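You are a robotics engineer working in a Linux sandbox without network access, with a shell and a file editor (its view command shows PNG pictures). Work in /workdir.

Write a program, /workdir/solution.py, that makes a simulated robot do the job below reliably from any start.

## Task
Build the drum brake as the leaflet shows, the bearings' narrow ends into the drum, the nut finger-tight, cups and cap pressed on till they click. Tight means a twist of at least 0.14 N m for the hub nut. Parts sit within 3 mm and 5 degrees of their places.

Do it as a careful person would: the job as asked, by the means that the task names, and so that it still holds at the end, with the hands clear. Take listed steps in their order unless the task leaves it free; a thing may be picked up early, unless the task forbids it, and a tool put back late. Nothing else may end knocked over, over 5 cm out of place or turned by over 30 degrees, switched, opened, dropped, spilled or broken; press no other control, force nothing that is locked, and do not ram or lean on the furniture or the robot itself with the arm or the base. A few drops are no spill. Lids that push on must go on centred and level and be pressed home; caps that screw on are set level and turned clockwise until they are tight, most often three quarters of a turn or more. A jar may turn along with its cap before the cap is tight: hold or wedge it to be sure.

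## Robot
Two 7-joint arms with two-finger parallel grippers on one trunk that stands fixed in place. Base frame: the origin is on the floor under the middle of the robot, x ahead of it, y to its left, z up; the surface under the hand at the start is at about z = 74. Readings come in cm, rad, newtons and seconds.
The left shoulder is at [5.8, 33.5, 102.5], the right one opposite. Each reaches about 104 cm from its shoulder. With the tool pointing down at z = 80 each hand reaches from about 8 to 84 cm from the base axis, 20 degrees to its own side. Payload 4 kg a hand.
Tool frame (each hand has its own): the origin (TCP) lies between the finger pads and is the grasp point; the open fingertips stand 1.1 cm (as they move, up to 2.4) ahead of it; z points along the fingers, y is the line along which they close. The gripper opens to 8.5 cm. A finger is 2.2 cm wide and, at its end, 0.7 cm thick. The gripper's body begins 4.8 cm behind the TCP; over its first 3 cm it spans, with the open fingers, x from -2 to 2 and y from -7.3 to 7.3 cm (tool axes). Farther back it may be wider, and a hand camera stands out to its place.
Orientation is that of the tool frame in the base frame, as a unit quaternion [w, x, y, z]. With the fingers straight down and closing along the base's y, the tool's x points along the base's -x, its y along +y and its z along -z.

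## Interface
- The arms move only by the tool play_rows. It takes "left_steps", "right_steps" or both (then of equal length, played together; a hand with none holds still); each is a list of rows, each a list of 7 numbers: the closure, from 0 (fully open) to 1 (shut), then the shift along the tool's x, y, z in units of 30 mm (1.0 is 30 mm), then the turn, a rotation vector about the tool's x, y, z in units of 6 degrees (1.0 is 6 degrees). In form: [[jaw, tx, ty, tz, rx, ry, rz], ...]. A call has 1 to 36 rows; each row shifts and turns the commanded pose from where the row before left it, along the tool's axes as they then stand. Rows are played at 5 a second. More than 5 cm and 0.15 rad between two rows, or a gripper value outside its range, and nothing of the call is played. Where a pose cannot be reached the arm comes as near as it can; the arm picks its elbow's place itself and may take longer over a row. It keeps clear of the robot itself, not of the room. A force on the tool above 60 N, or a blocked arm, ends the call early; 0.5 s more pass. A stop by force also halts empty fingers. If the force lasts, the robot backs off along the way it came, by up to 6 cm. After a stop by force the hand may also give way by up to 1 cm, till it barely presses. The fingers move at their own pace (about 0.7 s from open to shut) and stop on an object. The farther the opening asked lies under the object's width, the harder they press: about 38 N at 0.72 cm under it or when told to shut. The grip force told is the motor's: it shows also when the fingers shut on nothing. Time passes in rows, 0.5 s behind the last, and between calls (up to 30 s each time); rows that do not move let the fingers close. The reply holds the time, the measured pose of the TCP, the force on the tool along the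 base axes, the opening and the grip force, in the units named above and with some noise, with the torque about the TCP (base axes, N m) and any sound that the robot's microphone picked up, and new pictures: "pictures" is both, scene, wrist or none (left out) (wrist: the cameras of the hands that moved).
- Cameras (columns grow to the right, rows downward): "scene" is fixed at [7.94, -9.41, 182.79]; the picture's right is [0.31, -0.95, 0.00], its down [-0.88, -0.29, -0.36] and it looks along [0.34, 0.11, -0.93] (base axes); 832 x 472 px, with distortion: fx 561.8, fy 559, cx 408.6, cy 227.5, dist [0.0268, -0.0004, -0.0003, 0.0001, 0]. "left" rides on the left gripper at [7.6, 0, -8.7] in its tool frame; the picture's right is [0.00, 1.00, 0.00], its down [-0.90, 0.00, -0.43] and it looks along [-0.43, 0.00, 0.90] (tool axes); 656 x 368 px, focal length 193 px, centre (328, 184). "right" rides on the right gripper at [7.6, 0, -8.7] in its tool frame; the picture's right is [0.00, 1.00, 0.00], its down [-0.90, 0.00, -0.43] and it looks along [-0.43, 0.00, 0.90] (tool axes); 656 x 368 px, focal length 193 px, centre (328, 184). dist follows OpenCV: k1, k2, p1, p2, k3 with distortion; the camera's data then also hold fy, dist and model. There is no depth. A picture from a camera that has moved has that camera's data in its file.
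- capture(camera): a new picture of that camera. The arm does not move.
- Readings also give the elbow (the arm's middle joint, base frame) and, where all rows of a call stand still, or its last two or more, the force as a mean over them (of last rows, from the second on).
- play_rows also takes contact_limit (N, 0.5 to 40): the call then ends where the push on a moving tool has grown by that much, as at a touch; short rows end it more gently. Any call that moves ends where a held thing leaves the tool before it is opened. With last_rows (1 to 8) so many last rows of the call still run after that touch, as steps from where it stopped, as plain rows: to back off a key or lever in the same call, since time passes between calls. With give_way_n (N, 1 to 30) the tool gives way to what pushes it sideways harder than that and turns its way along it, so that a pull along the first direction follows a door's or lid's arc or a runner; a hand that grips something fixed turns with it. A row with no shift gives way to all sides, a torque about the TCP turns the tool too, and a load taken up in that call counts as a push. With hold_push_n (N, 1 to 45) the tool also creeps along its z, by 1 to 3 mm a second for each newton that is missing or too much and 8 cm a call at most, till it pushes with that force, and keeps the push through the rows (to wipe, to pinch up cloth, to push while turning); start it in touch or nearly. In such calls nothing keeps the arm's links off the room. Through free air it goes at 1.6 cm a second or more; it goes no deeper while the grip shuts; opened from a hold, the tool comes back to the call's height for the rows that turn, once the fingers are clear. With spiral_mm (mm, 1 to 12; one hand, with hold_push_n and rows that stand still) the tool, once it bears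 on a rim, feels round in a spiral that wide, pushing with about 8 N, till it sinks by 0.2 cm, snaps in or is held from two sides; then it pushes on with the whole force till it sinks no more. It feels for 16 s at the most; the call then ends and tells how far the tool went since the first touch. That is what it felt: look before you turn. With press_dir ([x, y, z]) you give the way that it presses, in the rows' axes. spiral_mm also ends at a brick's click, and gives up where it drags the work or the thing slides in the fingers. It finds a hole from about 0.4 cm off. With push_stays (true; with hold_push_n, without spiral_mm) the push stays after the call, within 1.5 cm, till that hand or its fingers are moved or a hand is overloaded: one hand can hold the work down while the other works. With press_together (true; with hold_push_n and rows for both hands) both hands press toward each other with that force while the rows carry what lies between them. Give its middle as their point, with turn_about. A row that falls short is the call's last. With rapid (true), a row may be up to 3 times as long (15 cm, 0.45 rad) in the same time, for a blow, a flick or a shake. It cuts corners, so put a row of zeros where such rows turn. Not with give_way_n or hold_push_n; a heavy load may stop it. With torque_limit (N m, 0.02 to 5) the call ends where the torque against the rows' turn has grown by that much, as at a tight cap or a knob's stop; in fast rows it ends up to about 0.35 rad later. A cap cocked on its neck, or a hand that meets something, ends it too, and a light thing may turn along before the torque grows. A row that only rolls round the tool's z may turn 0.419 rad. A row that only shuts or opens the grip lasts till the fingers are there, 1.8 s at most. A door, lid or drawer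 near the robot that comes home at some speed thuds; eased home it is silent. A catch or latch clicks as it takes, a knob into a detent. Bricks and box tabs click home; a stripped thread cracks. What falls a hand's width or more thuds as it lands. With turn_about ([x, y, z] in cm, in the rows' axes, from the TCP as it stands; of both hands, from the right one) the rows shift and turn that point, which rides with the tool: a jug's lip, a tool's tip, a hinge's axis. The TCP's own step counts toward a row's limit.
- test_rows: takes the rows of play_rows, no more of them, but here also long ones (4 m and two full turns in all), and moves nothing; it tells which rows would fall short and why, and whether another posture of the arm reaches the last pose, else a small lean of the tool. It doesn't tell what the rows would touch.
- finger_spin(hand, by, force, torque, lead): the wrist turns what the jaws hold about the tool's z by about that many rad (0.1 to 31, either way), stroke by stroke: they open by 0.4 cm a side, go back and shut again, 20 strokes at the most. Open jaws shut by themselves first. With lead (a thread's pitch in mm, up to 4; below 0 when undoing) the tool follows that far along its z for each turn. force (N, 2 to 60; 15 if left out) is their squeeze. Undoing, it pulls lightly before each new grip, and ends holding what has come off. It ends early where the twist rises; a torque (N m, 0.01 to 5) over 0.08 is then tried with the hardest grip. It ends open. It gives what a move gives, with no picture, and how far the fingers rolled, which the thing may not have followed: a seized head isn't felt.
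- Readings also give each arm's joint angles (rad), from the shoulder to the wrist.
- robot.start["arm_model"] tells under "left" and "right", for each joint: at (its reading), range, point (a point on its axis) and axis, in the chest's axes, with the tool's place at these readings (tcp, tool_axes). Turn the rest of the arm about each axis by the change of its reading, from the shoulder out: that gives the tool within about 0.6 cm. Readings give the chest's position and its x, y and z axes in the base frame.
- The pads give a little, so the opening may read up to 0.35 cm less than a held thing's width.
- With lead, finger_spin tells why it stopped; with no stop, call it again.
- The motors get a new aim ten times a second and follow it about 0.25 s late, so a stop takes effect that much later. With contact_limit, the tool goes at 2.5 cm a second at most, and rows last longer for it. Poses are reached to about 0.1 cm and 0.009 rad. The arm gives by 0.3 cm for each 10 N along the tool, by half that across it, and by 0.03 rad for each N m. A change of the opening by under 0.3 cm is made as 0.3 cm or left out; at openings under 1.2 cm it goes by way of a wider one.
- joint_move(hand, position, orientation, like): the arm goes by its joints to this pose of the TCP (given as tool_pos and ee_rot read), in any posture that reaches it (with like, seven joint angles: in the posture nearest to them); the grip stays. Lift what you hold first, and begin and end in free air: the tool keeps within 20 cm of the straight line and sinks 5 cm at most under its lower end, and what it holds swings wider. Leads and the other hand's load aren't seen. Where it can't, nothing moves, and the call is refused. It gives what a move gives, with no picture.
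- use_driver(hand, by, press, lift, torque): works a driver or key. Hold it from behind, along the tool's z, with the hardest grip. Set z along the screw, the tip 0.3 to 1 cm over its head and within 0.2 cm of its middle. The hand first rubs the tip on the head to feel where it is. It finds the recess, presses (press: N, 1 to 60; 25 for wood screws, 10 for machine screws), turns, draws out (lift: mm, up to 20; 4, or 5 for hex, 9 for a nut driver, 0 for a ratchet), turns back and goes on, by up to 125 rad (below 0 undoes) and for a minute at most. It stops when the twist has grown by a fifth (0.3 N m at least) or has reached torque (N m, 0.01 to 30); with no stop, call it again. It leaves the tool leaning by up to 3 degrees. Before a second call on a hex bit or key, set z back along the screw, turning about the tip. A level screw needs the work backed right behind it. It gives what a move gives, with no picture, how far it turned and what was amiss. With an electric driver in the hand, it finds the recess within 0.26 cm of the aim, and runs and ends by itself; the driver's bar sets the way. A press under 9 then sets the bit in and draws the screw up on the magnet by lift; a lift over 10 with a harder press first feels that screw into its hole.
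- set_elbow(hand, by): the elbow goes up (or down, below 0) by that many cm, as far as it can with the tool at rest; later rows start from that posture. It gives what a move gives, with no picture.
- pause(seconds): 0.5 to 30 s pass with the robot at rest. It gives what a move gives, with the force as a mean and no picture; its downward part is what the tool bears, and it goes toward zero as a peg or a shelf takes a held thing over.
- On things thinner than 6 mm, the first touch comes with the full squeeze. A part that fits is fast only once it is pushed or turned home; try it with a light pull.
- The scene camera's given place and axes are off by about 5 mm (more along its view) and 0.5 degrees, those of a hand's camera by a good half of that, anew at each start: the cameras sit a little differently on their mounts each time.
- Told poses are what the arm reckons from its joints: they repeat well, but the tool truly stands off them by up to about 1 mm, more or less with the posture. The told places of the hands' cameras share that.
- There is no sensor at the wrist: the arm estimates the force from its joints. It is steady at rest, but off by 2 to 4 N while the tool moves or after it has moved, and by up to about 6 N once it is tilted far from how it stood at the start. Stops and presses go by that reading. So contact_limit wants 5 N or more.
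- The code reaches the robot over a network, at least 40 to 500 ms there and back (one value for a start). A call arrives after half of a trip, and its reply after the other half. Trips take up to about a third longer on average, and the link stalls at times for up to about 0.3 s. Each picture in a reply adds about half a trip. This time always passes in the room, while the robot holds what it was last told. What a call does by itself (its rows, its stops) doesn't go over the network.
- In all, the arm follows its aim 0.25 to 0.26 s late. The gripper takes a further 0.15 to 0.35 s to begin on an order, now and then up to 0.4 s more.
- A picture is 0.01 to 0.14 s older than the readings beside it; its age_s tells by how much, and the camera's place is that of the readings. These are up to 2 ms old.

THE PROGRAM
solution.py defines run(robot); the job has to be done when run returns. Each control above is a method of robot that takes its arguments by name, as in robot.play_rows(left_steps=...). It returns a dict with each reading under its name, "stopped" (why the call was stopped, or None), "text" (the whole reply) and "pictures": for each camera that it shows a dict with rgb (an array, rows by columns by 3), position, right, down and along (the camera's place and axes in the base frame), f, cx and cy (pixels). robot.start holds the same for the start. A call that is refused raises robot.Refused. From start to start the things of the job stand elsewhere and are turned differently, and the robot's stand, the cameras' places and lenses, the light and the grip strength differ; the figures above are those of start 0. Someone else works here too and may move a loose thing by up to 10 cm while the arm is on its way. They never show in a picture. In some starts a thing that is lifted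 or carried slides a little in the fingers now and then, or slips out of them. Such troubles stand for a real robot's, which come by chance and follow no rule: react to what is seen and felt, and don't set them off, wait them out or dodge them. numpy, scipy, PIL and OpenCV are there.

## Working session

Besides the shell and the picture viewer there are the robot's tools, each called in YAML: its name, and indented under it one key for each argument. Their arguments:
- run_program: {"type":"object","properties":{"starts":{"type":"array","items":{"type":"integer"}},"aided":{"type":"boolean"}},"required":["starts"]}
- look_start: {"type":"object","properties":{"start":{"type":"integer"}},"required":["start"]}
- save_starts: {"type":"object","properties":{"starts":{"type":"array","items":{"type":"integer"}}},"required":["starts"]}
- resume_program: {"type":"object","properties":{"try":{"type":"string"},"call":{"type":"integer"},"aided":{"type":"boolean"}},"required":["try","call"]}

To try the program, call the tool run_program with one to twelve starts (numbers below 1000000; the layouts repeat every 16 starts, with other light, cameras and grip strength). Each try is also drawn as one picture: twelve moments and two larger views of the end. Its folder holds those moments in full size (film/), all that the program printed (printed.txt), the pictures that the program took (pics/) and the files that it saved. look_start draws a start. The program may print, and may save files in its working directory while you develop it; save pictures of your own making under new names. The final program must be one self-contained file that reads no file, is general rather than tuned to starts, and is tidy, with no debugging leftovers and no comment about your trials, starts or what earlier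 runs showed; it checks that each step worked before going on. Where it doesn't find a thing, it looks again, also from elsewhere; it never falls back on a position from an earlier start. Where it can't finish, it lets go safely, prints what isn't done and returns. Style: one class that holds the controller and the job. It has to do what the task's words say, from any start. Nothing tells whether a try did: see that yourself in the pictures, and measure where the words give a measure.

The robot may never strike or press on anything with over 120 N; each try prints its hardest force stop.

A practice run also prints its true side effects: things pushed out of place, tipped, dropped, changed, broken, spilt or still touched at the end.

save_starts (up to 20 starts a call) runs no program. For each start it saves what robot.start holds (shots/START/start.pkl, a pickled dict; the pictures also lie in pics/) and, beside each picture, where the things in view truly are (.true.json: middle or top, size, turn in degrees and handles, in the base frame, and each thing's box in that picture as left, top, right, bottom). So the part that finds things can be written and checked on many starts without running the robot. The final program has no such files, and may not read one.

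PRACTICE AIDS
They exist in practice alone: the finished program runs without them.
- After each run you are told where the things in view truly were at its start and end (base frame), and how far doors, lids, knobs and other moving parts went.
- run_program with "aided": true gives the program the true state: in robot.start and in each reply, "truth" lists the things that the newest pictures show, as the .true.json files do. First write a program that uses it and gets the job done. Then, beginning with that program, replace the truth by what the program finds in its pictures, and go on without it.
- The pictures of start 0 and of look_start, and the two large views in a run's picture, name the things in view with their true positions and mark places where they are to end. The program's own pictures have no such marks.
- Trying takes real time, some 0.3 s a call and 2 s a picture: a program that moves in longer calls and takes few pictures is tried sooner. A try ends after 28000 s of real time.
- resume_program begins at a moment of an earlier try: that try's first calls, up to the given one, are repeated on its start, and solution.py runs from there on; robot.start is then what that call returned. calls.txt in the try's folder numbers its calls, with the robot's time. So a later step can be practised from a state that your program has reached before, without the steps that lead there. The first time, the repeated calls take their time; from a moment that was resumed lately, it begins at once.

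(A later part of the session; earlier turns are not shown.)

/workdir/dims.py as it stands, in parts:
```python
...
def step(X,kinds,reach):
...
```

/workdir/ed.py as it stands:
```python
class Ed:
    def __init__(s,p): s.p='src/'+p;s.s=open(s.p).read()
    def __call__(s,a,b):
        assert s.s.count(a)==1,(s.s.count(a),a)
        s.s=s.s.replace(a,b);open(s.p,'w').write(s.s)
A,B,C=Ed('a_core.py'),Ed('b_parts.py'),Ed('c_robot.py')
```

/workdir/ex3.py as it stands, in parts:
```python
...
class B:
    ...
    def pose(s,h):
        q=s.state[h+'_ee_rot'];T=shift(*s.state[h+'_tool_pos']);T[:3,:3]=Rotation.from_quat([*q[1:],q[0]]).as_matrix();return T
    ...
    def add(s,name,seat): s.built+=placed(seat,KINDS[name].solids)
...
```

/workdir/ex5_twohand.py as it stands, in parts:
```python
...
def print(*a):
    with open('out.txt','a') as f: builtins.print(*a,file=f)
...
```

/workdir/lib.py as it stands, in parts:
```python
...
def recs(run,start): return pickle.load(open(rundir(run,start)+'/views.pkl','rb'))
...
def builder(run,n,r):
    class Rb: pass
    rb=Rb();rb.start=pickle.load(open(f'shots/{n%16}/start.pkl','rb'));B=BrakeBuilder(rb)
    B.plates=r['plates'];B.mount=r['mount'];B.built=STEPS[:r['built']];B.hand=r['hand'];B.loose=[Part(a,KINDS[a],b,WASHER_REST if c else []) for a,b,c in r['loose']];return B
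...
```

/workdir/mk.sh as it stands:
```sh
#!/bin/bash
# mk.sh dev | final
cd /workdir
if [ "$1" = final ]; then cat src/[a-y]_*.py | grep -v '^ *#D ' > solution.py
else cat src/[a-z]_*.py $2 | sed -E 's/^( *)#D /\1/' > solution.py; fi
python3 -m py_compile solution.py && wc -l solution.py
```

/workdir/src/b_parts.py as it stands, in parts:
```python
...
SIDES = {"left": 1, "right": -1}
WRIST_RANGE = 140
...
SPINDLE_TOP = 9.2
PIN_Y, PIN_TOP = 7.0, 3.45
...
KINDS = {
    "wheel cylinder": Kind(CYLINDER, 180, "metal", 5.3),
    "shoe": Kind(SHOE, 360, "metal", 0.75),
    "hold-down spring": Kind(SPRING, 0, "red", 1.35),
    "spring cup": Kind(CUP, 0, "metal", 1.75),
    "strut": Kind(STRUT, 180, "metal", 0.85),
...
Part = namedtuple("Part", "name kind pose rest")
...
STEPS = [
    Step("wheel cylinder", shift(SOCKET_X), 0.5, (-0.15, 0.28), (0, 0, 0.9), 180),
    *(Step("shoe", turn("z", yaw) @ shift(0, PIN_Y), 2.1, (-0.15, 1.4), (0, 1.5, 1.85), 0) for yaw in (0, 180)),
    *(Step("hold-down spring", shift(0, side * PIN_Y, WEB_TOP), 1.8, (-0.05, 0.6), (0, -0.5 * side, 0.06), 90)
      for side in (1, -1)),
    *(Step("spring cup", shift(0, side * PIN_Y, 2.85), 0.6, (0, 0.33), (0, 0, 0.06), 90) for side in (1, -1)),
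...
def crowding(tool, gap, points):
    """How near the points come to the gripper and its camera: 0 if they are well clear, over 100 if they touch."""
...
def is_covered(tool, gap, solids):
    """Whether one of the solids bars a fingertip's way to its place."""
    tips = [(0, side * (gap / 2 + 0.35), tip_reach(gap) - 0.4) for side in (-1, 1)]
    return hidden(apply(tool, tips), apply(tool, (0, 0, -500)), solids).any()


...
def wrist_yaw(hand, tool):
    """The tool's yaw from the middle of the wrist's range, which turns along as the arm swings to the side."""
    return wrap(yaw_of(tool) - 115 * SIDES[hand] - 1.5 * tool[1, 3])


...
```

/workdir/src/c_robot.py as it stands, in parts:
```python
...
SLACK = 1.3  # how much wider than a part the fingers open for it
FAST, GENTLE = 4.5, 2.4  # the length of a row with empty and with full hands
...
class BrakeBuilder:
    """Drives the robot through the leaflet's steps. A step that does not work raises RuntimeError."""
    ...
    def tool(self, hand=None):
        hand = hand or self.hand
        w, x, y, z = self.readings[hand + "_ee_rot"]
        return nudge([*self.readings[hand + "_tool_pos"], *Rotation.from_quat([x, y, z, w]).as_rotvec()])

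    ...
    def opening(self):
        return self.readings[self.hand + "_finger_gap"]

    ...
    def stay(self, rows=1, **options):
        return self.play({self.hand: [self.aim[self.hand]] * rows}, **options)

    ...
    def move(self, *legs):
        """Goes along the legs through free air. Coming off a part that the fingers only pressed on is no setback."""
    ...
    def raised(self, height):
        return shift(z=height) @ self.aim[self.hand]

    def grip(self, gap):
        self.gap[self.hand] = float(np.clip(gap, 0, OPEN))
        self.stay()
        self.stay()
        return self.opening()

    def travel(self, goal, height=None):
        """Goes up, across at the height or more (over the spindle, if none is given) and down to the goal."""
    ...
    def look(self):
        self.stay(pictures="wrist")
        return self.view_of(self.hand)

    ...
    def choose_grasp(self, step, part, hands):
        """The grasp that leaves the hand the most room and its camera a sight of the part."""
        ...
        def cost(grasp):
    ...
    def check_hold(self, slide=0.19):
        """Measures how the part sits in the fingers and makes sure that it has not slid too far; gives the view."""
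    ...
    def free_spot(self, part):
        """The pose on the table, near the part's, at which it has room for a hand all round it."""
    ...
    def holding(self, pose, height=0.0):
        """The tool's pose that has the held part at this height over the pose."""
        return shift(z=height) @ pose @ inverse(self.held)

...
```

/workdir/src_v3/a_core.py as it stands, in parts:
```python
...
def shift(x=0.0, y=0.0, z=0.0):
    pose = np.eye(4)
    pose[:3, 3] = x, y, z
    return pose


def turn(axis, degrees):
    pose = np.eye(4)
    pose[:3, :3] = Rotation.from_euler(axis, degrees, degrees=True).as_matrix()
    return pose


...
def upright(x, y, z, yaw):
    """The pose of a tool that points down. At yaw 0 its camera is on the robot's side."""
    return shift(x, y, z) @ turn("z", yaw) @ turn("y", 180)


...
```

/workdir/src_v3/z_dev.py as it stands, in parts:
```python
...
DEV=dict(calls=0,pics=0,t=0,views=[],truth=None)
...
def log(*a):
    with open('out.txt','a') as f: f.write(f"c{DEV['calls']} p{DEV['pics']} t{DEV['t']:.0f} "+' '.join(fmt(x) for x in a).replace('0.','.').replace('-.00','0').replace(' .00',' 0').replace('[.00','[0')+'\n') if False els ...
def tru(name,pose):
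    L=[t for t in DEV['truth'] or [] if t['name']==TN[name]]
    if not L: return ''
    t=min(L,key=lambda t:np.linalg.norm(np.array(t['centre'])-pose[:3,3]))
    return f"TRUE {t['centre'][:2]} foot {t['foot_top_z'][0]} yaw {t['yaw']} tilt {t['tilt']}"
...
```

run_program:
  starts: [50,74,58,59,60,61,62,63]
  aided: true

```text
start 50: the program ran to its end; ended at 711 s after 204 calls; force stops 0; side effects: none; picture: runs/036_start50/film.png
truly, at the start (base frame, cm): wheel cylinder middle [30.8, -12.2, 75.8], turned -83.0 degrees; lined shoe middle [60.2, 15.6, 75.5], turned 85.0 degrees; hold-down spring middle [44.0, 11.3, 74.5], turned -55.0 degrees; lined shoe middle [52.8, 28.4, 75.5], turned 59.0 degrees; hold-down spring middle [34.1, 9.3, 74.5], turned -123.0 degrees; adjuster strut middle [31.3, 26.4, 74.8], turned -99.0 degrees; return spring middle [39.3, 29.7, 74.6], turned -78.0 degrees; large bearing middle [38.4, -21.5, 74.7], turned -60.0 degrees; hub drum middle [54.3, -17.0, 77.3], turned -96.0 degrees; small bearing middle [31.4, -19.2, 74.6], turned -95.0 degrees; thrust washer middle [39.8, -41.5, 75.3], turned -65.0 degrees; spring cup middle [41.1, 2.9, 74.4], turned -120.0 degrees; spring cup middle [40.5, 8.8, 74.4], turned -83.0 degrees; hub nut middle [38.9, -31.7, 74.6], turned -112.0 degrees; grease cap middle [64.6, -41.0, 75.9], turned -112.0 degrees
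truly, at the end (base frame, cm): wheel cylinder middle [54.5, -11.4, 79.5], turned 68.0 degrees; lined shoe middle [60.2, 15.6, 75.5], turned 85.0 degrees; hold-down spring middle [44.0, 11.3, 74.5], turned -55.0 degrees; lined shoe middle [52.8, 28.4, 75.5], turned 59.0 degrees; hold-down spring middle [34.1, 9.3, 74.5], turned -123.0 degrees; adjuster strut middle [31.3, 26.4, 74.8], turned -99.0 degrees; return spring middle [39.3, 29.7, 74.6], turned -78.0 degrees; large bearing middle [38.4, -21.5, 74.7], turned -60.0 degrees; hub drum middle [54.3, -17.0, 77.3], turned -96.0 degrees; small bearing middle [31.4, -19.2, 74.6], turned -95.0 degrees; thrust washer middle [39.8, -41.5, 75.3], turned -65.0 degrees; spring cup middle [41.1, 2.9, 74.4], turned -120.0 degrees; spring cup middle [40.5, 8.8, 74.4], turned -83.0 degrees; hub nut middle [38.9, -31.7, 74.6], turned -112.0 degrees; grease cap middle [64.6, -41.0, 75.9], turned -112.0 degrees; washer rest middle [39.8, -41.5, 74.6], turned -65.0 degrees
Stopped at the wheel cylinder: it is not to be seen. Not fitted: wheel cylinder, shoe, shoe, hold-down spring, hold-down spring, spring cup, spring cup, strut, return spring, large bearing, drum, small bearing, washer, nut, cap.

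start 74: the program ran to its end; ended at 659 s after 261 calls; force stops 0; side effects: none; picture: runs/036_start74/film.png
truly, at the start (base frame, cm): wheel cylinder middle [38.5, -9.2, 75.8], turned -88.0 degrees; lined shoe middle [57.1, 18.2, 75.5], turned 83.0 degrees; hold-down spring middle [30.4, 10.6, 74.5], turned -125.0 degrees; lined shoe middle [52.1, 31.7, 75.5], turned 76.0 degrees; hold-down spring middle [36.2, 2.8, 74.5], turned -96.0 degrees; adjuster strut middle [35.5, 34.1, 74.8], turned -87.0 degrees; return spring middle [39.8, 16.0, 74.6], turned -115.0 degrees; large bearing middle [36.8, -20.6, 74.7], turned -90.0 degrees; hub drum middle [52.5, -18.7, 77.3], turned -86.0 degrees; small bearing middle [38.1, -28.3, 74.6], turned -107.0 degrees; thrust washer middle [40.1, -35.0, 75.3], turned -52.0 degrees; spring cup middle [41.1, 1.6, 74.4], turned -62.0 degrees; spring cup middle [35.5, -15.6, 74.4], turned -104.0 degrees; hub nut middle [37.2, -40.8, 74.6], turned -105.0 degrees; grease cap middle [59.8, -42.0, 75.9], turned -123.0 degrees
truly, at the end (base frame, cm): wheel cylinder middle [60.4, 3.0, 80.8], turned 90.0 degrees; lined shoe middle [54.0, 8.8, 80.5], turned 90.0 degrees; hold-down spring middle [52.1, 9.2, 81.3], turned -49.0 degrees; lined shoe middle [54.1, -2.8, 80.5], turned -90.0 degrees; hold-down spring middle [36.2, 2.8, 74.5], turned -96.0 degrees; adjuster strut middle [35.5, 34.1, 74.8], turned -87.0 degrees; return spring middle [39.8, 16.0, 74.6], turned -115.0 degrees; hub drum middle [52.5, -18.7, 77.3], turned -86.0 degrees; small bearing middle [38.1, -28.3, 74.6], turned -107.0 degrees; thrust washer middle [40.1, -35.0, 75.3], turned -52.0 degrees; spring cup middle [41.1, 1.6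, 74.4], turned -62.0 degrees; hub nut middle [37.2, -40.8, 74.6], turned -105.0 degrees; grease cap middle [59.8, -42.0, 75.9], turned -123.0 degrees; washer rest middle [40.1, -35.0, 74.6], turned -52.0 degrees
Stopped at the hold-down spring: no hand can get at it. Not fitted: hold-down spring, hold-down spring, spring cup, spring cup, strut, return spring, large bearing, drum, small bearing, washer, nut, cap.

start 58: the program ran to its end; ended at 688 s after 289 calls; force stops 0; side effects: none; picture: runs/036_start58/film.png
truly, at the start (base frame, cm): wheel cylinder middle [38.5, -9.2, 75.8], turned -88.0 degrees; lined shoe middle [57.1, 18.2, 75.5], turned 83.0 degrees; hold-down spring middle [30.4, 10.6, 74.5], turned -125.0 degrees; lined shoe middle [52.1, 31.7, 75.5], turned 76.0 degrees; hold-down spring middle [36.2, 2.8, 74.5], turned -96.0 degrees; adjuster strut middle [35.5, 34.1, 74.8], turned -87.0 degrees; return spring middle [39.8, 16.0, 74.6], turned -115.0 degrees; large bearing middle [36.8, -20.6, 74.7], turned -90.0 degrees; hub drum middle [52.5, -18.7, 77.3], turned -86.0 degrees; small bearing middle [38.1, -28.3, 74.6], turned -107.0 degrees; thrust washer middle [40.1, -35.0, 75.3], turned -52.0 degrees; spring cup middle [41.1, 1.6, 74.4], turned -62.0 degrees; spring cup middle [35.5, -15.6, 74.4], turned -104.0 degrees; hub nut middle [37.2, -40.8, 74.6], turned -105.0 degrees; grease cap middle [59.8, -42.0, 75.9], turned -123.0 degrees; washer rest middle [40.1, -35.0, 74.6], turned -52.0 degrees
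truly, at the end (base frame, cm): wheel cylinder middle [60.4, 3.0, 80.8], turned 90.0 degrees; lined shoe middle [53.9, -2.9, 80.5], turned -91.0 degrees; hold-down spring middle [54.0, 10.0, 81.3], turned -64.0 degrees; lined shoe middle [54.0, 8.8, 80.5], turned 90.0 degrees; adjuster strut middle [35.5, 34.1, 74.8], turned -87.0 degrees; return spring middle [39.8, 16.0, 74.6], turned -115.0 degrees; large bearing middle [36.8, -20.6, 74.7], turned -90.0 degrees; hub drum middle [52.5, -18.7, 77.3], turned -86.0 degrees; small bearing middle [38.1, -28.3, 74.6], turned -107.0 degrees; thrust washer middle [40.1, -35.0, 75.3], turned -52.0 degrees; spring cup middle [41.1, 1.6, 74.4], turned -62.0 degrees; spring cup middle [35.5, -15.6, 74.4], turned -104.0 degrees; hub nut middle [37.2, -40.8, 74.6], turned -105.0 degrees; grease cap middle [59.8, -42.0, 75.9], turned -123.0 degrees; washer rest middle [40.1, -35.0, 74.6], turned -52.0 degrees
Stopped at the hold-down spring: no hand can get at it. Not fitted: hold-down spring, spring cup, spring cup, strut, return spring, large bearing, drum, small bearing, washer, nut, cap.

start 59: the program ran to its end; ended at 1484 s after 601 calls; force stops 0; side effects: none; picture: runs/036_start59/film.png
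truly, at the start (base frame, cm): wheel cylinder middle [40.9, -6.1, 75.8], turned -89.0 degrees; lined shoe middle [60.8, 16.4, 75.5], turned 79.0 degrees; hold-down spring middle [40.5, 1.1, 74.5], turned -93.0 degrees; lined shoe middle [61.6, 34.0, 75.5], turned 74.0 degrees; hold-down spring middle [36.9, 8.7, 74.5], turned -75.0 degrees; adjuster strut middle [45.0, 18.6, 74.8], turned -83.0 degrees; return spring middle [33.8, 28.0, 74.6], turned -125.0 degrees; large bearing middle [33.9, -13.5, 74.7], turned -68.0 degrees; hub drum middle [52.0, -22.7, 77.3], turned -98.0 degrees; small bearing middle [37.0, -26.8, 74.6], turned -80.0 degrees; thrust washer middle [54.9, -38.2, 75.3], turned -86.0 degrees; spring cup middle [42.0, 5.7, 74.4], turned -54.0 degrees; spring cup middle [36.7, -4.1, 74.4], turned -76.0 degrees; hub nut middle [45.0, -41.1, 74.6], turned -127.0 degrees; grease cap middle [66.9, -38.7, 75.9], turned -74.0 degrees; washer rest middle [54.9, -38.2, 74.6], turned -86.0 degrees
truly, at the end (base frame, cm): large bearing middle [54.0, 3.0, 80.9], turned -46.0 degrees; hub drum middle [54.1, 3.0, 82.6], turned -90.0 degrees; small bearing middle [54.0, 3.0, 85.2], turned 179.0 degrees; grease cap middle [54.1, 3.0, 87.1], turned 15.0 degrees; washer rest middle [54.9, -38.2, 74.6], turned -86.0 degrees
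The brake is built.

start 60: the program ran to its end; ended at 718 s after 205 calls; force stops 0; side effects: none; picture: runs/036_start60/film.png
truly, at the start (base frame, cm): wheel cylinder middle [31.3, -14.0, 75.8], turned -90.0 degrees; lined shoe middle [59.4, 20.1, 75.5], turned 90.0 degrees; hold-down spring middle [46.5, 19.0, 74.5], turned -77.0 degrees; lined shoe middle [50.7, 34.0, 75.5], turned 72.0 degrees; hold-down spring middle [40.6, 13.1, 74.5], turned -118.0 degrees; adjuster strut middle [32.2, 25.4, 74.8], turned -76.0 degrees; return spring middle [38.1, 24.1, 74.6], turned -84.0 degrees; large bearing middle [31.8, -21.9, 74.7], turned -89.0 degrees; hub drum middle [51.7, -20.4, 77.3], turned -100.0 degrees; small bearing middle [32.6, -29.2, 74.6], turned -113.0 degrees; thrust washer middle [46.3, -37.3, 75.3], turned -89.0 degrees; spring cup middle [31.6, 0.9, 74.4], turned -115.0 degrees; spring cup middle [30.1, 6.3, 74.4], turned -74.0 degrees; hub nut middle [39.5, -35.8, 74.6], turned -75.0 degrees; grease cap middle [64.4, -38.4, 75.9], turned -109.0 degrees
truly, at the end (base frame, cm): wheel cylinder middle [76.7, 2.5, 75.1], turned -98.0 degrees; lined shoe middle [59.4, 20.1, 75.5], turned 90.0 degrees; hold-down spring middle [46.5, 19.0, 74.5], turned -77.0 degrees; lined shoe middle [50.7, 34.0, 75.5], turned 72.0 degrees; hold-down spring middle [40.6, 13.1, 74.5], turned -118.0 degrees; adjuster strut middle [32.2, 25.4, 74.8], turned -76.0 degrees; return spring middle [38.1, 24.1, 74.6], turned -84.0 degrees; large bearing middle [31.8, -21.9, 74.7], turned -89.0 degrees; hub drum middle [51.7, -20.4, 77.3], turned -100.0 degrees; small bearing middle [32.6, -29.2, 74.6], turned -113.0 degrees; thrust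 washer middle [46.3, -37.3, 75.3], turned -89.0 degrees; spring cup middle [31.6, 0.9, 74.4], turned -115.0 degrees; spring cup middle [30.1, 6.3, 74.4], turned -74.0 degrees; hub nut middle [39.5, -35.8, 74.6], turned -75.0 degrees; grease cap middle [64.4, -38.4, 75.9], turned -109.0 degrees; washer rest middle [46.3, -37.3, 74.6], turned -89.0 degrees
Stopped at the wheel cylinder: it is not to be seen. Not fitted: wheel cylinder, shoe, shoe, hold-down spring, hold-down spring, spring cup, spring cup, strut, return spring, large bearing, drum, small bearing, washer, nut, cap.

start 61: the program ran to its end; ended at 691 s after 261 calls; force stops 0; side effects: none; picture: runs/036_start61/film.png
truly, at the start (base frame, cm): wheel cylinder middle [40.3, -8.2, 75.8], turned -75.0 degrees; lined shoe middle [52.4, 18.1, 75.5], turned 74.0 degrees; hold-down spring middle [39.5, 14.0, 74.5], turned -129.0 degrees; lined shoe middle [51.6, 31.4, 75.5], turned 80.0 degrees; hold-down spring middle [41.5, 0.0, 74.5], turned -98.0 degrees; adjuster strut middle [34.9, 20.6, 74.8], turned -91.0 degrees; return spring middle [39.9, 31.7, 74.6], turned -98.0 degrees; large bearing middle [33.2, -21.7, 74.7], turned -94.0 degrees; hub drum middle [56.6, -21.8, 77.3], turned -100.0 degrees; small bearing middle [40.8, -28.2, 74.6], turned -115.0 degrees; thrust washer middle [48.0, -41.1, 75.3], turned -87.0 degrees; spring cup middle [38.9, 4.3, 74.4], turned -59.0 degrees; spring cup middle [31.2, -4.1, 74.4], turned -83.0 degrees; hub nut middle [34.0, -35.2, 74.6], turned -82.0 degrees; grease cap middle [56.9, -37.9, 75.9], turned -92.0 degrees
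truly, at the end (base frame, cm): wheel cylinder middle [60.4, 3.0, 80.8], turned 90.0 degrees; lined shoe middle [54.0, 8.8, 80.5], turned 90.0 degrees; hold-down spring middle [55.9, 7.4, 79.6], turned -56.0 degrees; lined shoe middle [53.9, -2.8, 80.5], turned -90.0 degrees; hold-down spring middle [41.5, 0.0, 74.5], turned -98.0 degrees; adjuster strut middle [34.9, 20.6, 74.8], turned -91.0 degrees; return spring middle [39.9, 31.7, 74.6], turned -98.0 degrees; large bearing middle [33.2, -21.7, 74.7], turned -94.0 degrees; hub drum middle [56.6, -21.8, 77.3], turned -100.0 degrees; small bearing middle [40.8, -28.2, 74.6], turned -115.0 degrees; thrust washer middle [48.0, -41.1, 75.3], turned -87.0 degrees; spring cup middle [38.9, 4.3, 74.4], turned -59.0 degrees; spring cup middle [31.2, -4.1, 74.4], turned -83.0 degrees; hub nut middle [34.0, -35.2, 74.6], turned -82.0 degrees; grease cap middle [56.9, -37.9, 75.9], turned -92.0 degrees; washer rest middle [48.0, -41.1, 74.6], turned -87.0 degrees
Stopped at the hold-down spring: no hand can get at it. Not fitted: hold-down spring, hold-down spring, spring cup, spring cup, strut, return spring, large bearing, drum, small bearing, washer, nut, cap.

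start 62: the program ran to its end; ended at 852 s after 286 calls; force stops 0; side effects: none; picture: runs/036_start62/film.png
truly, at the start (base frame, cm): wheel cylinder middle [34.7, -11.5, 75.8], turned -75.0 degrees; lined shoe middle [57.2, 16.8, 75.5], turned 98.0 degrees; hold-down spring middle [39.5, 12.1, 74.5], turned -60.0 degrees; lined shoe middle [65.1, 27.9, 75.5], turned 86.0 degrees; hold-down spring middle [46.5, 17.5, 74.5], turned -130.0 degrees; adjuster strut middle [34.9, 30.3, 74.8], turned -107.0 degrees; return spring middle [40.9, 33.3, 74.6], turned -93.0 degrees; large bearing middle [32.9, -22.4, 74.7], turned -79.0 degrees; hub drum middle [50.9, -17.8, 77.3], turned -101.0 degrees; small bearing middle [34.1, -29.4, 74.6], turned -79.0 degrees; thrust washer middle [41.8, -32.9, 75.3], turned -91.0 degrees; spring cup middle [30.4, 10.0, 74.4], turned -114.0 degrees; spring cup middle [34.2, -2.5, 74.4], turned -96.0 degrees; hub nut middle [38.8, -37.9, 74.6], turned -69.0 degrees; grease cap middle [51.0, -42.5, 75.9], turned -78.0 degrees; washer rest middle [41.8, -32.9, 74.6], turned -91.0 degrees
truly, at the end (base frame, cm): wheel cylinder middle [60.4, 3.0, 80.8], turned 90.0 degrees; lined shoe middle [54.0, 8.8, 80.5], turned 89.0 degrees; hold-down spring middle [51.8, 8.9, 81.4], turned 20.0 degrees; lined shoe middle [54.0, -2.8, 80.5], turned -90.0 degrees; hold-down spring middle [46.5, 17.5, 74.5], turned -130.0 degrees; adjuster strut middle [34.9, 30.3, 74.8], turned -107.0 degrees; return spring middle [40.9, 33.3, 74.6], turned -93.0 degrees; large bearing middle [32.9, -22.4, 74.7], turned -79.0 degrees; hub drum middle [50.9, -17.8, 77.3], turned -101.0 degrees; small bearing middle [34.1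, -29.4, 74.6], turned -79.0 degrees; thrust washer middle [41.8, -32.9, 75.3], turned -91.0 degrees; spring cup middle [30.4, 10.0, 74.4], turned -114.0 degrees; spring cup middle [34.2, -2.5, 74.4], turned -96.0 degrees; hub nut middle [38.8, -37.9, 74.6], turned -69.0 degrees; grease cap middle [51.0, -42.5, 75.9], turned -78.0 degrees; washer rest middle [41.8, -32.9, 74.6], turned -91.0 degrees
Stopped at the hold-down spring: no hand can get at it. Not fitted: hold-down spring, hold-down spring, spring cup, spring cup, strut, return spring, large bearing, drum, small bearing, washer, nut, cap.

start 63: the program ran to its end; ended at 674 s after 282 calls; force stops 0; side effects: none; picture: runs/036_start63/film.png
truly, at the start (base frame, cm): wheel cylinder middle [32.6, -13.4, 75.8], turned -63.0 degrees; lined shoe middle [58.6, 18.1, 75.5], turned 86.0 degrees; hold-down spring middle [44.7, 14.4, 74.5], turned -113.0 degrees; lined shoe middle [58.7, 31.2, 75.5], turned 93.0 degrees; hold-down spring middle [30.4, 2.3, 74.5], turned -65.0 degrees; adjuster strut middle [45.4, 26.5, 74.8], turned -109.0 degrees; return spring middle [33.9, 27.5, 74.6], turned -65.0 degrees; large bearing middle [37.0, -22.1, 74.7], turned -76.0 degrees; hub drum middle [54.2, -19.4, 77.3], turned -103.0 degrees; small bearing middle [31.3, -29.3, 74.6], turned -91.0 degrees; thrust washer middle [46.1, -36.1, 75.3], turned -80.0 degrees; spring cup middle [39.8, 10.1, 74.4], turned -66.0 degrees; spring cup middle [42.1, -2.4, 74.4], turned -60.0 degrees; hub nut middle [38.1, -36.1, 74.6], turned -96.0 degrees; grease cap middle [52.6, -41.7, 75.9], turned -84.0 degrees
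truly, at the end (base frame, cm): wheel cylinder middle [60.4, 3.0, 80.8], turned -90.0 degrees; lined shoe middle [54.1, -2.7, 80.5], turned -90.0 degrees; hold-down spring middle [54.0, 10.0, 81.3], turned -132.0 degrees; lined shoe middle [54.1, 8.9, 80.5], turned 89.0 degrees; hold-down spring middle [47.8, -2.4, 82.6], turned -45.0 degrees; adjuster strut middle [45.4, 26.5, 74.8], turned -109.0 degrees; return spring middle [33.9, 27.5, 74.6], turned -65.0 degrees; hub drum middle [54.2, -19.4, 77.3], turned -103.0 degrees; small bearing middle [31.3, -29.3, 74.6], turned -91.0 degrees; thrust washer middle [46.1, -36.1, 75.3], turned -80.0 degrees; spring cup middle [39.8, 10.1, 74.4], turned -66.0 degrees; spring cup middle [42.1, -2.4, 74.4], turned -60.0 degrees; hub nut middle [38.1, -36.1, 74.6], turned -96.0 degrees; grease cap middle [52.6, -41.7, 75.9], turned -84.0 degrees; washer rest middle [46.1, -36.1, 74.6], turned -80.0 degrees
Stopped at the hold-down spring: it is not to be seen. Not fitted: hold-down spring, spring cup, spring cup, strut, return spring, large bearing, drum, small bearing, washer, nut, cap.
```

```bash
cd /workdir; cat > dr.sh <<'E'
#!/bin/bash
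for d in runs/$(printf %03d $1)_*; do echo == $d; grep -E "STEP .* [0]$|DROP|astray|SETBACK|odd" $d/out.txt | awk -v m=${2:-4} '/STEP/{s=$5" "$6;n=0;next} /dropped/{next} {if(n++<m){$2="";$3="";print (n==1?s:"   "),$0}}' | sed 's/NOTE //; s/\.\([0-9]\)0/.\1/g'| cut -c1-110; done
E
chmod +x dr.sh; ./dr.sh 36 3; grep -E "astray|SETBACK" runs/036_start59/out.txt | tail -4; grep -h "END" runs/036_*/out.txt
```

```text
== runs/036_start50
wheel cylinder c53   DROP [54.5 -0.1 89.5] TRUE [54.5, -11.4] foot 78.2 yaw 68.0 tilt 85
    c68   odd wheel cylinder [54.5 -11.4 79.5] 85
    c78   astray 0.05 [57.5 12.51 79.12] tilt 0.0
== runs/036_start58
hold-down spring c129   DROP [45.4 -0.7 89.4] TRUE [54.0, 10.0] foot 80.7 yaw -64.0 tilt 0
    c144   odd hold-down spring [19.3 -10.9 5.3] 90
    c154   astray 0.17 [55.26 8.36 79.06] tilt 0.0 fall
== runs/036_start59
hold-down spring c129   DROP [50.9 -1.8 89.3] TRUE [50.9, -1.7] foot 80.7 yaw -88.0 tilt 0
    c154   astray 0.32 [50.86 -1.75 80.69] tilt 0.0
spring cup c183   SETBACK it has to be laid down in the open for a proper hold
spring cup c234   DROP [52.6 -4.0 89.3] TRUE [52.7, -3.7] foot 80.5 yaw -92.0 tilt 42
    c249   odd spring cup [52.7 -3.7 81.6] 42
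    c259   astray 0.42 [52.89 -3.8 81.22] tilt 40.5
return spring c323   DROP [49.3 3.9 89.2] TRUE [49.4, 4.5] foot 80.7 yaw -82.0 tilt 7
    c338   odd return spring [49.4 4.5 82.0] 7
    c338   odd spring cup [52.7 -3.7 81.6] 42
== runs/036_start60
wheel cylinder c54   DROP [59.9 2.9 89.2] TRUE [76.7, 2.5] foot 73.2 yaw -98.0 tilt 123
    c69   odd wheel cylinder [76.7 2.5 75.1] 123
    c79   astray 0.03 [55.3 13.29 78.99] tilt 0.0 fall
== runs/036_start61
hold-down spring c110   DROP [52.0 10.5 89.4] TRUE [55.9, 7.4] foot 79.0 yaw -56.0 tilt 0
    c125   odd hold-down spring [55.9 7.4 79.6] 0
    c135   astray 0.34 [55.86 7.37 79.01] tilt 0.0
== runs/036_start62
wheel cylinder c41   SETBACK it is no longer where it was
hold-down spring c128   DROP [50.4 10.6 89.3] TRUE [51.8, 8.9] foot 80.5 yaw 20.0 tilt 90
    c143   odd hold-down spring [51.8 8.9 81.4] 90
    c153   astray 0.23 [51.64 9.01 80.71] tilt 0.0
== runs/036_start63
hold-down spring c131   DROP [47.8 -2.4 89.3] TRUE [47.8, -2.4] foot 82.0 yaw -45.0 tilt 0
    c156   astray 0.14 [55.38 8.41 79.02] tilt 0.0 fall
    c156   SETBACK it is not to be seen
== runs/036_start74
hold-down spring c110   DROP [51.9 10.1 89.4] TRUE [52.1, 9.2] foot 80.7 yaw -49.0 tilt 0
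    c125   odd hold-down spring [52.1 9.2 81.3] 0
    c135   astray 0.63 [51.99 9.18 80.65] tilt 0.0
c348 p118 t761 NOTE astray 0.17 [48.97 4.40 80.69] tilt 0.00 
c348 p118 t761 SETBACK it is not to be seen
c373 p129 t856 NOTE astray 0.36 [49.29 4.51 81.34] tilt 9.62 
c382 p132 t902 SETBACK it has to be laid down in the open for a proper hold
c204 p87 t711 END cpu 285.28
c289 p114 t688 END cpu 186.90
c601 p179 t1484 END cpu 295.56
c205 p87 t718 END cpu 287.59
c261 p105 t691 END cpu 203.54
c286 p115 t852 END cpu 224.15
c282 p111 t674 END cpu 187.09
c261 p105 t659 END cpu 204.02
```

```bash
cd /workdir && python3 - <<'E'
from ed import *
A('''

# ---------------------------------------------------------------- solid models
''','''

def curve(start, goal, centre):
    """The places a third and two thirds along a spiral that leads round the centre from the start to the goal."""
    first, last = (complex(*(pose - centre)[:2, 3]) for pose in (start, goal))
    places = first * (last / first) ** (np.array([1, 2]) / 3)
    return centre[:2, 3] + np.column_stack([places.real, places.imag])


# ---------------------------------------------------------------- solid models
''')
C('''    def travel(self, goal, height=None):
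        """Goes up, across at the height or more (over the spindle, if none is given) and down to the goal."""
''','''    def travel(self, goal, height=None, around=False):
        """Goes up, across at the height or more and down to the goal: over the spindle, unless told to go around it."""
''')
C('''        ends = [(*pose[:3, 3], wrist_yaw(self.hand, pose)) for pose in (up, over)]
        across = [upright(x, y, z, yaw - wrist_yaw(self.hand, upright(x, y, z, 0)))
                  for x, y, z, yaw in np.linspace(*ends, 4)[1:3]]
''','''        way = np.linspace(*((*pose[:3, 3], wrist_yaw(self.hand, pose)) for pose in (up, over)), 4)[1:3]
        if around:
            way[:, :2] = curve(up, over, self.plate)
        across = [upright(x, y, z, yaw - wrist_yaw(self.hand, upright(x, y, z, 0))) for x, y, z, yaw in way]
''')
C('''        over_spindle = self.holding(seat, SPINDLE_TOP + 1.2 - step.seat[2, 3])[2, 3]
        self.move((self.raised(over_spindle - self.tool()[2, 3]), GENTLE))
        self.check_hold()
        self.travel(self.holding(seat, step.entry + 1.2), over_spindle)
''','''        around = step.name in TINY
        height = self.holding(seat, (PIN_TOP if around else SPINDLE_TOP) + 1.2 - step.seat[2, 3])[2, 3]
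        self.move((self.raised(height - self.tool()[2, 3]), GENTLE))
        self.check_hold()
        self.travel(self.holding(seat, step.entry + 1.2), height, around)
''')
B('''CLICKING = ("spring cup", "cap")
''','''CLICKING = ("spring cup", "cap")
TINY = ("hold-down spring", "spring cup")  # out of reach if they fall into the brake, so they are carried round it
''')
C('''# tool: the hand's pose as it grips. width: what the fingers span. proper: whether it is more than a makeshift.
Grasp = namedtuple("Grasp", "hand part tool width proper")''','''# tool: the hand's pose as it grips. width and gap: what the fingers span and how wide they open for it.
# proper: whether it is more than a makeshift.
Grasp = namedtuple("Grasp", "hand part tool width gap proper")''')
C('''            if across > 24 or abs(yaw) > WRIST_RANGE or tool[0, 2] < -0.2:
                return np.inf
            if is_covered(tool, grasp.width + SLACK, obstacles):
''','''            if across > 24 or abs(yaw) > WRIST_RANGE or tool[0, 2] < -0.2 or is_covered(tool, grasp.gap, obstacles):
''')
C('crowding(tool, grasp.width + SLACK, points)','crowding(tool, grasp.gap, points)')
C('alike.pose @ hold, kind.width, True)','alike.pose @ hold, kind.width, kind.width + SLACK, True)')
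C('alike.pose @ hold, width, False)','alike.pose @ hold, width, width + SLACK, False)')
C('''            grasp = min([grasp] + makeshift, key=cost)
''','''            grasp = min([grasp] + makeshift, key=cost)
        if cost(grasp) > 100:
            grasp = min((other._replace(gap=other.width + 0.4 * SLACK) for other in proper + makeshift), key=cost)
''')
C('''                self.gap[self.hand] = grasp.width + SLACK
''','''                self.gap[self.hand] = grasp.gap
''')
C('self.gap[self.hand] == grasp.width + SLACK:','self.gap[self.hand] == grasp.gap:')
C('''                self.grip(grasp.width + SLACK)
''','''                self.grip(grasp.gap)
''')
E
cat > t20.py <<'E'
from lib import *
for run,n,p in((36,74,(52.0,9.2,80.65)),(36,61,(55.86,7.37,79.0)),(35,62,(56.5,1.9,79.05)),(35,63,(53.2,-1.2,79)),(35,50,(52.1,-1.2,79.1))):
    r=recs(run,n)[-1];Bd=builder(run,n,r);t=time.time()
    try: g=Bd.choose_grasp(STEPS[3],Part('hold-down spring',KINDS['hold-down spring'],shift(*p),[]),SIDES);print(g.gap)
    except RuntimeError as e: print(e)
    print(round(time.time()-t,1),'s')
E
python3 t20.py -D
```

```text
NOTE makeshift left 26.06 yaw 90.00 lean 0.00
1.87
5.8 s
  grasp left 114.37 yaw 20.00 lean 0.00
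no hand can get at it
4.2 s
NOTE makeshift left 17.13 yaw 160.00 lean 12.00
2.6500000000000004
2.2 s
NOTE makeshift left 26.36 yaw 80.00 lean 12.00
1.87
5.2 s
NOTE makeshift left 26.01 yaw 70.00 lean 0.00
1.87
4.1 s
```

```bash
cd /workdir && cat > v/side.py <<'E'

ATTEMPTS=8
PLANS=[(3,5,13),(4,6,14),(0,13,14),(5,13,14)]
_insert=BrakeBuilder.insert
def insert(s,step):
    seed=int(abs(s.robot.start['left_tool_pos'][0])*100)
    k=len(s.built)
    if k in PLANS[seed%len(PLANS)] and k not in DEV.setdefault('did',[]):
        DEV['did'].append(k);side=SIDES[s.hand]
        spot=s.free_spot(s.taken._replace(pose=shift(45,30*side)@turn('z',110*side)))
        c=s.held[:3,3]
        s.travel(spot@upright(0,0,3.2,0)@turn('y',80)@shift(*-c),95);at=(s.tool()@s.held)[:3,3]
        s.held=None;s.dropped.add(step.name);s.grip(s.opening()+.7);s.stay(5);s.look()
        log('NOTE DROP',at.round(1),tru(step.name,shift(*at[:2],74)))
        raise RuntimeError('dropped')
    return _insert(s,step)
BrakeBuilder.insert=insert
E
./mk.sh dev v/side.py
```

```text
1627 solution.py
```

run_program:
  starts: [64,65,66,67,68,69]
  aided: true

```text
start 64: the program ran to its end; ended at 1746 s after 715 calls; force stops 0; side effects: none; picture: runs/037_start64/film.png
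truly, at the start (base frame, cm): wheel cylinder middle [39.5, -9.4, 75.8], turned -76.0 degrees; lined shoe middle [54.0, 18.6, 75.5], turned 86.0 degrees; hold-down spring middle [39.8, 8.1, 74.5], turned -81.0 degrees; lined shoe middle [51.7, 31.3, 75.5], turned 73.0 degrees; hold-down spring middle [34.3, 6.8, 74.5], turned -65.0 degrees; adjuster strut middle [32.0, 27.8, 74.8], turned -109.0 degrees; return spring middle [39.4, 19.0, 74.6], turned -86.0 degrees; large bearing middle [33.4, -22.0, 74.7], turned -86.0 degrees; hub drum middle [55.9, -21.2, 77.3], turned -87.0 degrees; small bearing middle [40.6, -24.5, 74.6], turned -88.0 degrees; thrust washer middle [41.4, -38.0, 75.3], turned -117.0 degrees; spring cup middle [43.0, -2.0, 74.4], turned -60.0 degrees; spring cup middle [39.9, -15.6, 74.4], turned -88.0 degrees; hub nut middle [34.8, -32.0, 74.6], turned -75.0 degrees; grease cap middle [52.3, -41.2, 75.9], turned -101.0 degrees
truly, at the end (base frame, cm): hub drum middle [54.0, 3.0, 82.6], turned -90.0 degrees; small bearing middle [54.0, 3.0, 85.2], turned 172.0 degrees; thrust washer middle [54.0, 3.0, 86.0], turned 2.0 degrees; grease cap middle [54.0, 3.0, 87.1], turned -97.0 degrees; washer rest middle [41.4, -38.0, 74.6], turned -117.0 degrees
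The brake is built.

start 65: the program ran to its end; ended at 1410 s after 606 calls; force stops 0; side effects: none; picture: runs/037_start65/film.png
truly, at the start (base frame, cm): wheel cylinder middle [30.6, -11.4, 75.8], turned -92.0 degrees; lined shoe middle [50.7, 18.7, 75.5], turned 121.0 degrees; hold-down spring middle [40.1, 17.2, 74.5], turned -85.0 degrees; lined shoe middle [67.6, 31.9, 75.5], turned 78.0 degrees; hold-down spring middle [42.6, 7.7, 74.5], turned -122.0 degrees; adjuster strut middle [33.5, 20.4, 74.8], turned -83.0 degrees; return spring middle [47.3, 35.6, 74.6], turned -90.0 degrees; large bearing middle [33.8, -21.2, 74.7], turned -98.0 degrees; hub drum middle [49.9, -17.3, 77.3], turned -98.0 degrees; small bearing middle [35.1, -29.4, 74.6], turned -86.0 degrees; thrust washer middle [50.2, -36.0, 75.3], turned -89.0 degrees; spring cup middle [39.0, 7.0, 74.4], turned -86.0 degrees; spring cup middle [37.3, 0.9, 74.4], turned -123.0 degrees; hub nut middle [45.0, -35.0, 74.6], turned -125.0 degrees; grease cap middle [60.7, -40.5, 75.9], turned -61.0 degrees; leaflet middle [74.9, -8.5, 87.3], turned -95.0 degrees
truly, at the end (base frame, cm): hub drum middle [54.0, 3.0, 82.6], turned -90.0 degrees; grease cap middle [54.0, 3.0, 87.1], turned -55.0 degrees; washer rest middle [50.2, -36.0, 74.6], turned -89.0 degrees
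The brake is built.

start 66: the program ran to its end; ended at 1493 s after 657 calls; force stops 0; side effects: none; picture: runs/037_start66/film.png
truly, at the start (base frame, cm): wheel cylinder middle [30.8, -12.2, 75.8], turned -83.0 degrees; lined shoe middle [60.2, 15.6, 75.5], turned 85.0 degrees; hold-down spring middle [44.0, 11.3, 74.5], turned -55.0 degrees; lined shoe middle [52.8, 28.4, 75.5], turned 59.0 degrees; hold-down spring middle [34.1, 9.3, 74.5], turned -123.0 degrees; adjuster strut middle [31.3, 26.4, 74.8], turned -99.0 degrees; return spring middle [39.3, 29.7, 74.6], turned -78.0 degrees; large bearing middle [38.4, -21.5, 74.7], turned -60.0 degrees; hub drum middle [54.3, -17.0, 77.3], turned -96.0 degrees; small bearing middle [31.4, -19.2, 74.6], turned -95.0 degrees; thrust washer middle [39.8, -41.5, 75.3], turned -65.0 degrees; spring cup middle [41.1, 2.9, 74.4], turned -120.0 degrees; spring cup middle [40.5, 8.8, 74.4], turned -83.0 degrees; hub nut middle [38.9, -31.7, 74.6], turned -112.0 degrees; grease cap middle [64.6, -41.0, 75.9], turned -112.0 degrees
truly, at the end (base frame, cm): hub drum middle [53.9, 3.0, 82.6], turned -90.0 degrees; grease cap middle [53.9, 3.0, 87.1], turned -5.0 degrees; washer rest middle [38.7, -45.9, 74.6], turned -67.0 degrees
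The brake is built.

start 67: the program ran to its end; ended at 1259 s after 545 calls; force stops 0; side effects: none; picture: runs/037_start67/film.png
truly, at the start (base frame, cm): wheel cylinder middle [41.4, -19.8, 75.8], turned -58.0 degrees; lined shoe middle [64.8, 21.0, 75.5], turned 83.0 degrees; hold-down spring middle [36.1, 2.7, 74.5], turned -81.0 degrees; lined shoe middle [52.6, 33.4, 75.5], turned 106.0 degrees; hold-down spring middle [31.9, -5.6, 74.5], turned -88.0 degrees; adjuster strut middle [35.0, 24.7, 74.8], turned -84.0 degrees; return spring middle [39.6, 16.0, 74.6], turned -97.0 degrees; large bearing middle [41.3, -28.5, 74.7], turned -103.0 degrees; hub drum middle [62.2, -20.5, 77.3], turned -85.0 degrees; small bearing middle [34.2, -26.5, 74.6], turned -90.0 degrees; thrust washer middle [50.7, -35.0, 75.3], turned -66.0 degrees; spring cup middle [39.3, -13.6, 74.4], turned -93.0 degrees; spring cup middle [43.9, -7.3, 74.4], turned -66.0 degrees; hub nut middle [37.2, -34.5, 74.6], turned -117.0 degrees; grease cap middle [67.8, -37.4, 75.9], turned -83.0 degrees; washer rest middle [50.7, -35.0, 74.6], turned -66.0 degrees
truly, at the end (base frame, cm): hub drum middle [54.0, 3.0, 82.6], turned -90.0 degrees; grease cap middle [54.0, 3.0, 87.1], turned 8.0 degrees; washer rest middle [50.7, -35.0, 74.6], turned -66.0 degrees
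The brake is built.

start 68: the program ran to its end; ended at 1003 s after 427 calls; force stops 0; side effects: none; picture: runs/037_start68/film.png
truly, at the start (base frame, cm): wheel cylinder middle [37.1, -10.3, 75.8], turned -93.0 degrees; lined shoe middle [51.8, 18.6, 75.5], turned 102.0 degrees; hold-down spring middle [38.0, 2.5, 74.5], turned -75.0 degrees; lined shoe middle [59.5, 32.7, 75.5], turned 90.0 degrees; hold-down spring middle [41.0, 8.7, 74.5], turned -112.0 degrees; adjuster strut middle [34.0, 23.6, 74.8], turned -72.0 degrees; return spring middle [39.9, 26.2, 74.6], turned -98.0 degrees; large bearing middle [37.8, -20.2, 74.7], turned -104.0 degrees; hub drum middle [57.3, -16.7, 77.3], turned -77.0 degrees; small bearing middle [38.2, -27.7, 74.6], turned -117.0 degrees; thrust washer middle [45.8, -37.9, 75.3], turned -123.0 degrees; spring cup middle [39.1, -1.6, 74.4], turned -105.0 degrees; spring cup middle [33.0, -2.7, 74.4], turned -103.0 degrees; hub nut middle [45.7, -31.6, 74.6], turned -70.0 degrees; grease cap middle [64.2, -37.5, 75.9], turned -94.0 degrees; washer rest middle [45.8, -37.9, 74.6], turned -123.0 degrees
truly, at the end (base frame, cm): wheel cylinder middle [60.4, 2.9, 80.8], turned 90.0 degrees; lined shoe middle [53.9, 8.8, 80.5], turned 90.0 degrees; hold-down spring middle [54.0, -4.1, 81.3], turned 149.0 degrees; lined shoe middle [54.1, -2.9, 80.5], turned -91.0 degrees; hold-down spring middle [54.0, 10.0, 81.3], turned -31.0 degrees; adjuster strut middle [34.0, 23.6, 74.8], turned -72.0 degrees; return spring middle [39.9, 26.2, 74.6], turned -98.0 degrees; large bearing middle [37.8, -20.2, 74.7], turned -104.0 degrees; hub drum middle [57.3, -16.7, 77.3], turned -77.0 degrees; small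 bearing middle [38.2, -27.7, 74.6], turned -117.0 degrees; thrust washer middle [45.8, -37.9, 75.3], turned -123.0 degrees; spring cup middle [54.0, 10.0, 82.3], turned -66.0 degrees; spring cup middle [53.8, -4.6, 82.6], turned 159.0 degrees; hub nut middle [45.7, -31.6, 74.6], turned -70.0 degrees; grease cap middle [64.2, -37.5, 75.9], turned -94.0 degrees; washer rest middle [45.8, -37.9, 74.6], turned -123.0 degrees
Stopped at the spring cup: it is not to be seen. Not fitted: spring cup, strut, return spring, large bearing, drum, small bearing, washer, nut, cap.

start 69: the program ran to its end; ended at 617 s after 225 calls; force stops 0; side effects: br cylinder is still touched; picture: runs/037_start69/film.png
truly, at the start (base frame, cm): wheel cylinder middle [42.4, -18.9, 75.8], turned -128.0 degrees; lined shoe middle [54.2, 19.4, 75.5], turned 80.0 degrees; hold-down spring middle [38.5, 11.4, 74.5], turned -108.0 degrees; lined shoe middle [68.4, 31.7, 75.5], turned 67.0 degrees; hold-down spring middle [43.6, -2.2, 74.5], turned -71.0 degrees; adjuster strut middle [34.1, 31.6, 74.8], turned -70.0 degrees; return spring middle [51.9, 33.6, 74.6], turned -56.0 degrees; large bearing middle [44.5, -29.8, 74.7], turned -87.0 degrees; hub drum middle [58.9, -18.3, 77.3], turned -91.0 degrees; small bearing middle [35.2, -25.1, 74.6], turned -74.0 degrees; thrust washer middle [56.2, -44.0, 75.3], turned -118.0 degrees; spring cup middle [31.9, -0.6, 74.4], turned -107.0 degrees; spring cup middle [38.1, 6.1, 74.4], turned -56.0 degrees; hub nut middle [45.2, -39.1, 74.6], turned -83.0 degrees; grease cap middle [54.5, -36.4, 75.9], turned -110.0 degrees
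truly, at the end (base frame, cm): wheel cylinder middle [42.9, 44.9, 99.5], turned -120.0 degrees; lined shoe middle [54.2, 19.4, 75.5], turned 80.0 degrees; hold-down spring middle [38.5, 11.4, 74.5], turned -108.0 degrees; lined shoe middle [68.4, 31.7, 75.5], turned 67.0 degrees; hold-down spring middle [43.6, -2.2, 74.5], turned -71.0 degrees; adjuster strut middle [34.1, 31.6, 74.8], turned -70.0 degrees; return spring middle [52.2, 33.6, 74.6], turned -56.0 degrees; large bearing middle [44.5, -29.8, 74.7], turned -87.0 degrees; hub drum middle [58.9, -18.3, 77.3], turned -91.0 degrees; small bearing middle [35.2, -25.1, 74.6], turned -74.0 degrees; thrust washer middle [56.2, -44.0, 75.3], turned -118.0 degrees; spring cup middle [31.9, -0.6, 74.4], turned -107.0 degrees; spring cup middle [38.1, 6.1, 74.4], turned -56.0 degrees; hub nut middle [45.2, -39.1, 74.6], turned -83.0 degrees; grease cap middle [54.5, -36.4, 75.9], turned -110.0 degrees; washer rest middle [56.2, -44.0, 74.6], turned -118.0 degrees
y", line 1531, in attempt
    action(*arguments)
    ~~~~~~^^^^^^^^^^^^
  File "solution.py", line 1541, in withdraw
    self.put_down()
    ~~~~~~~~~~~~~^^
  File "solution.py", line 1259, in put_down
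    part = self.taken if self.taken.rest else self.taken._replace(pose=self.free_spot(self.taken))
                         ^^^^^^^^^^^^^^^
AttributeError: 'NoneType' object has no attribute 'rest'
```

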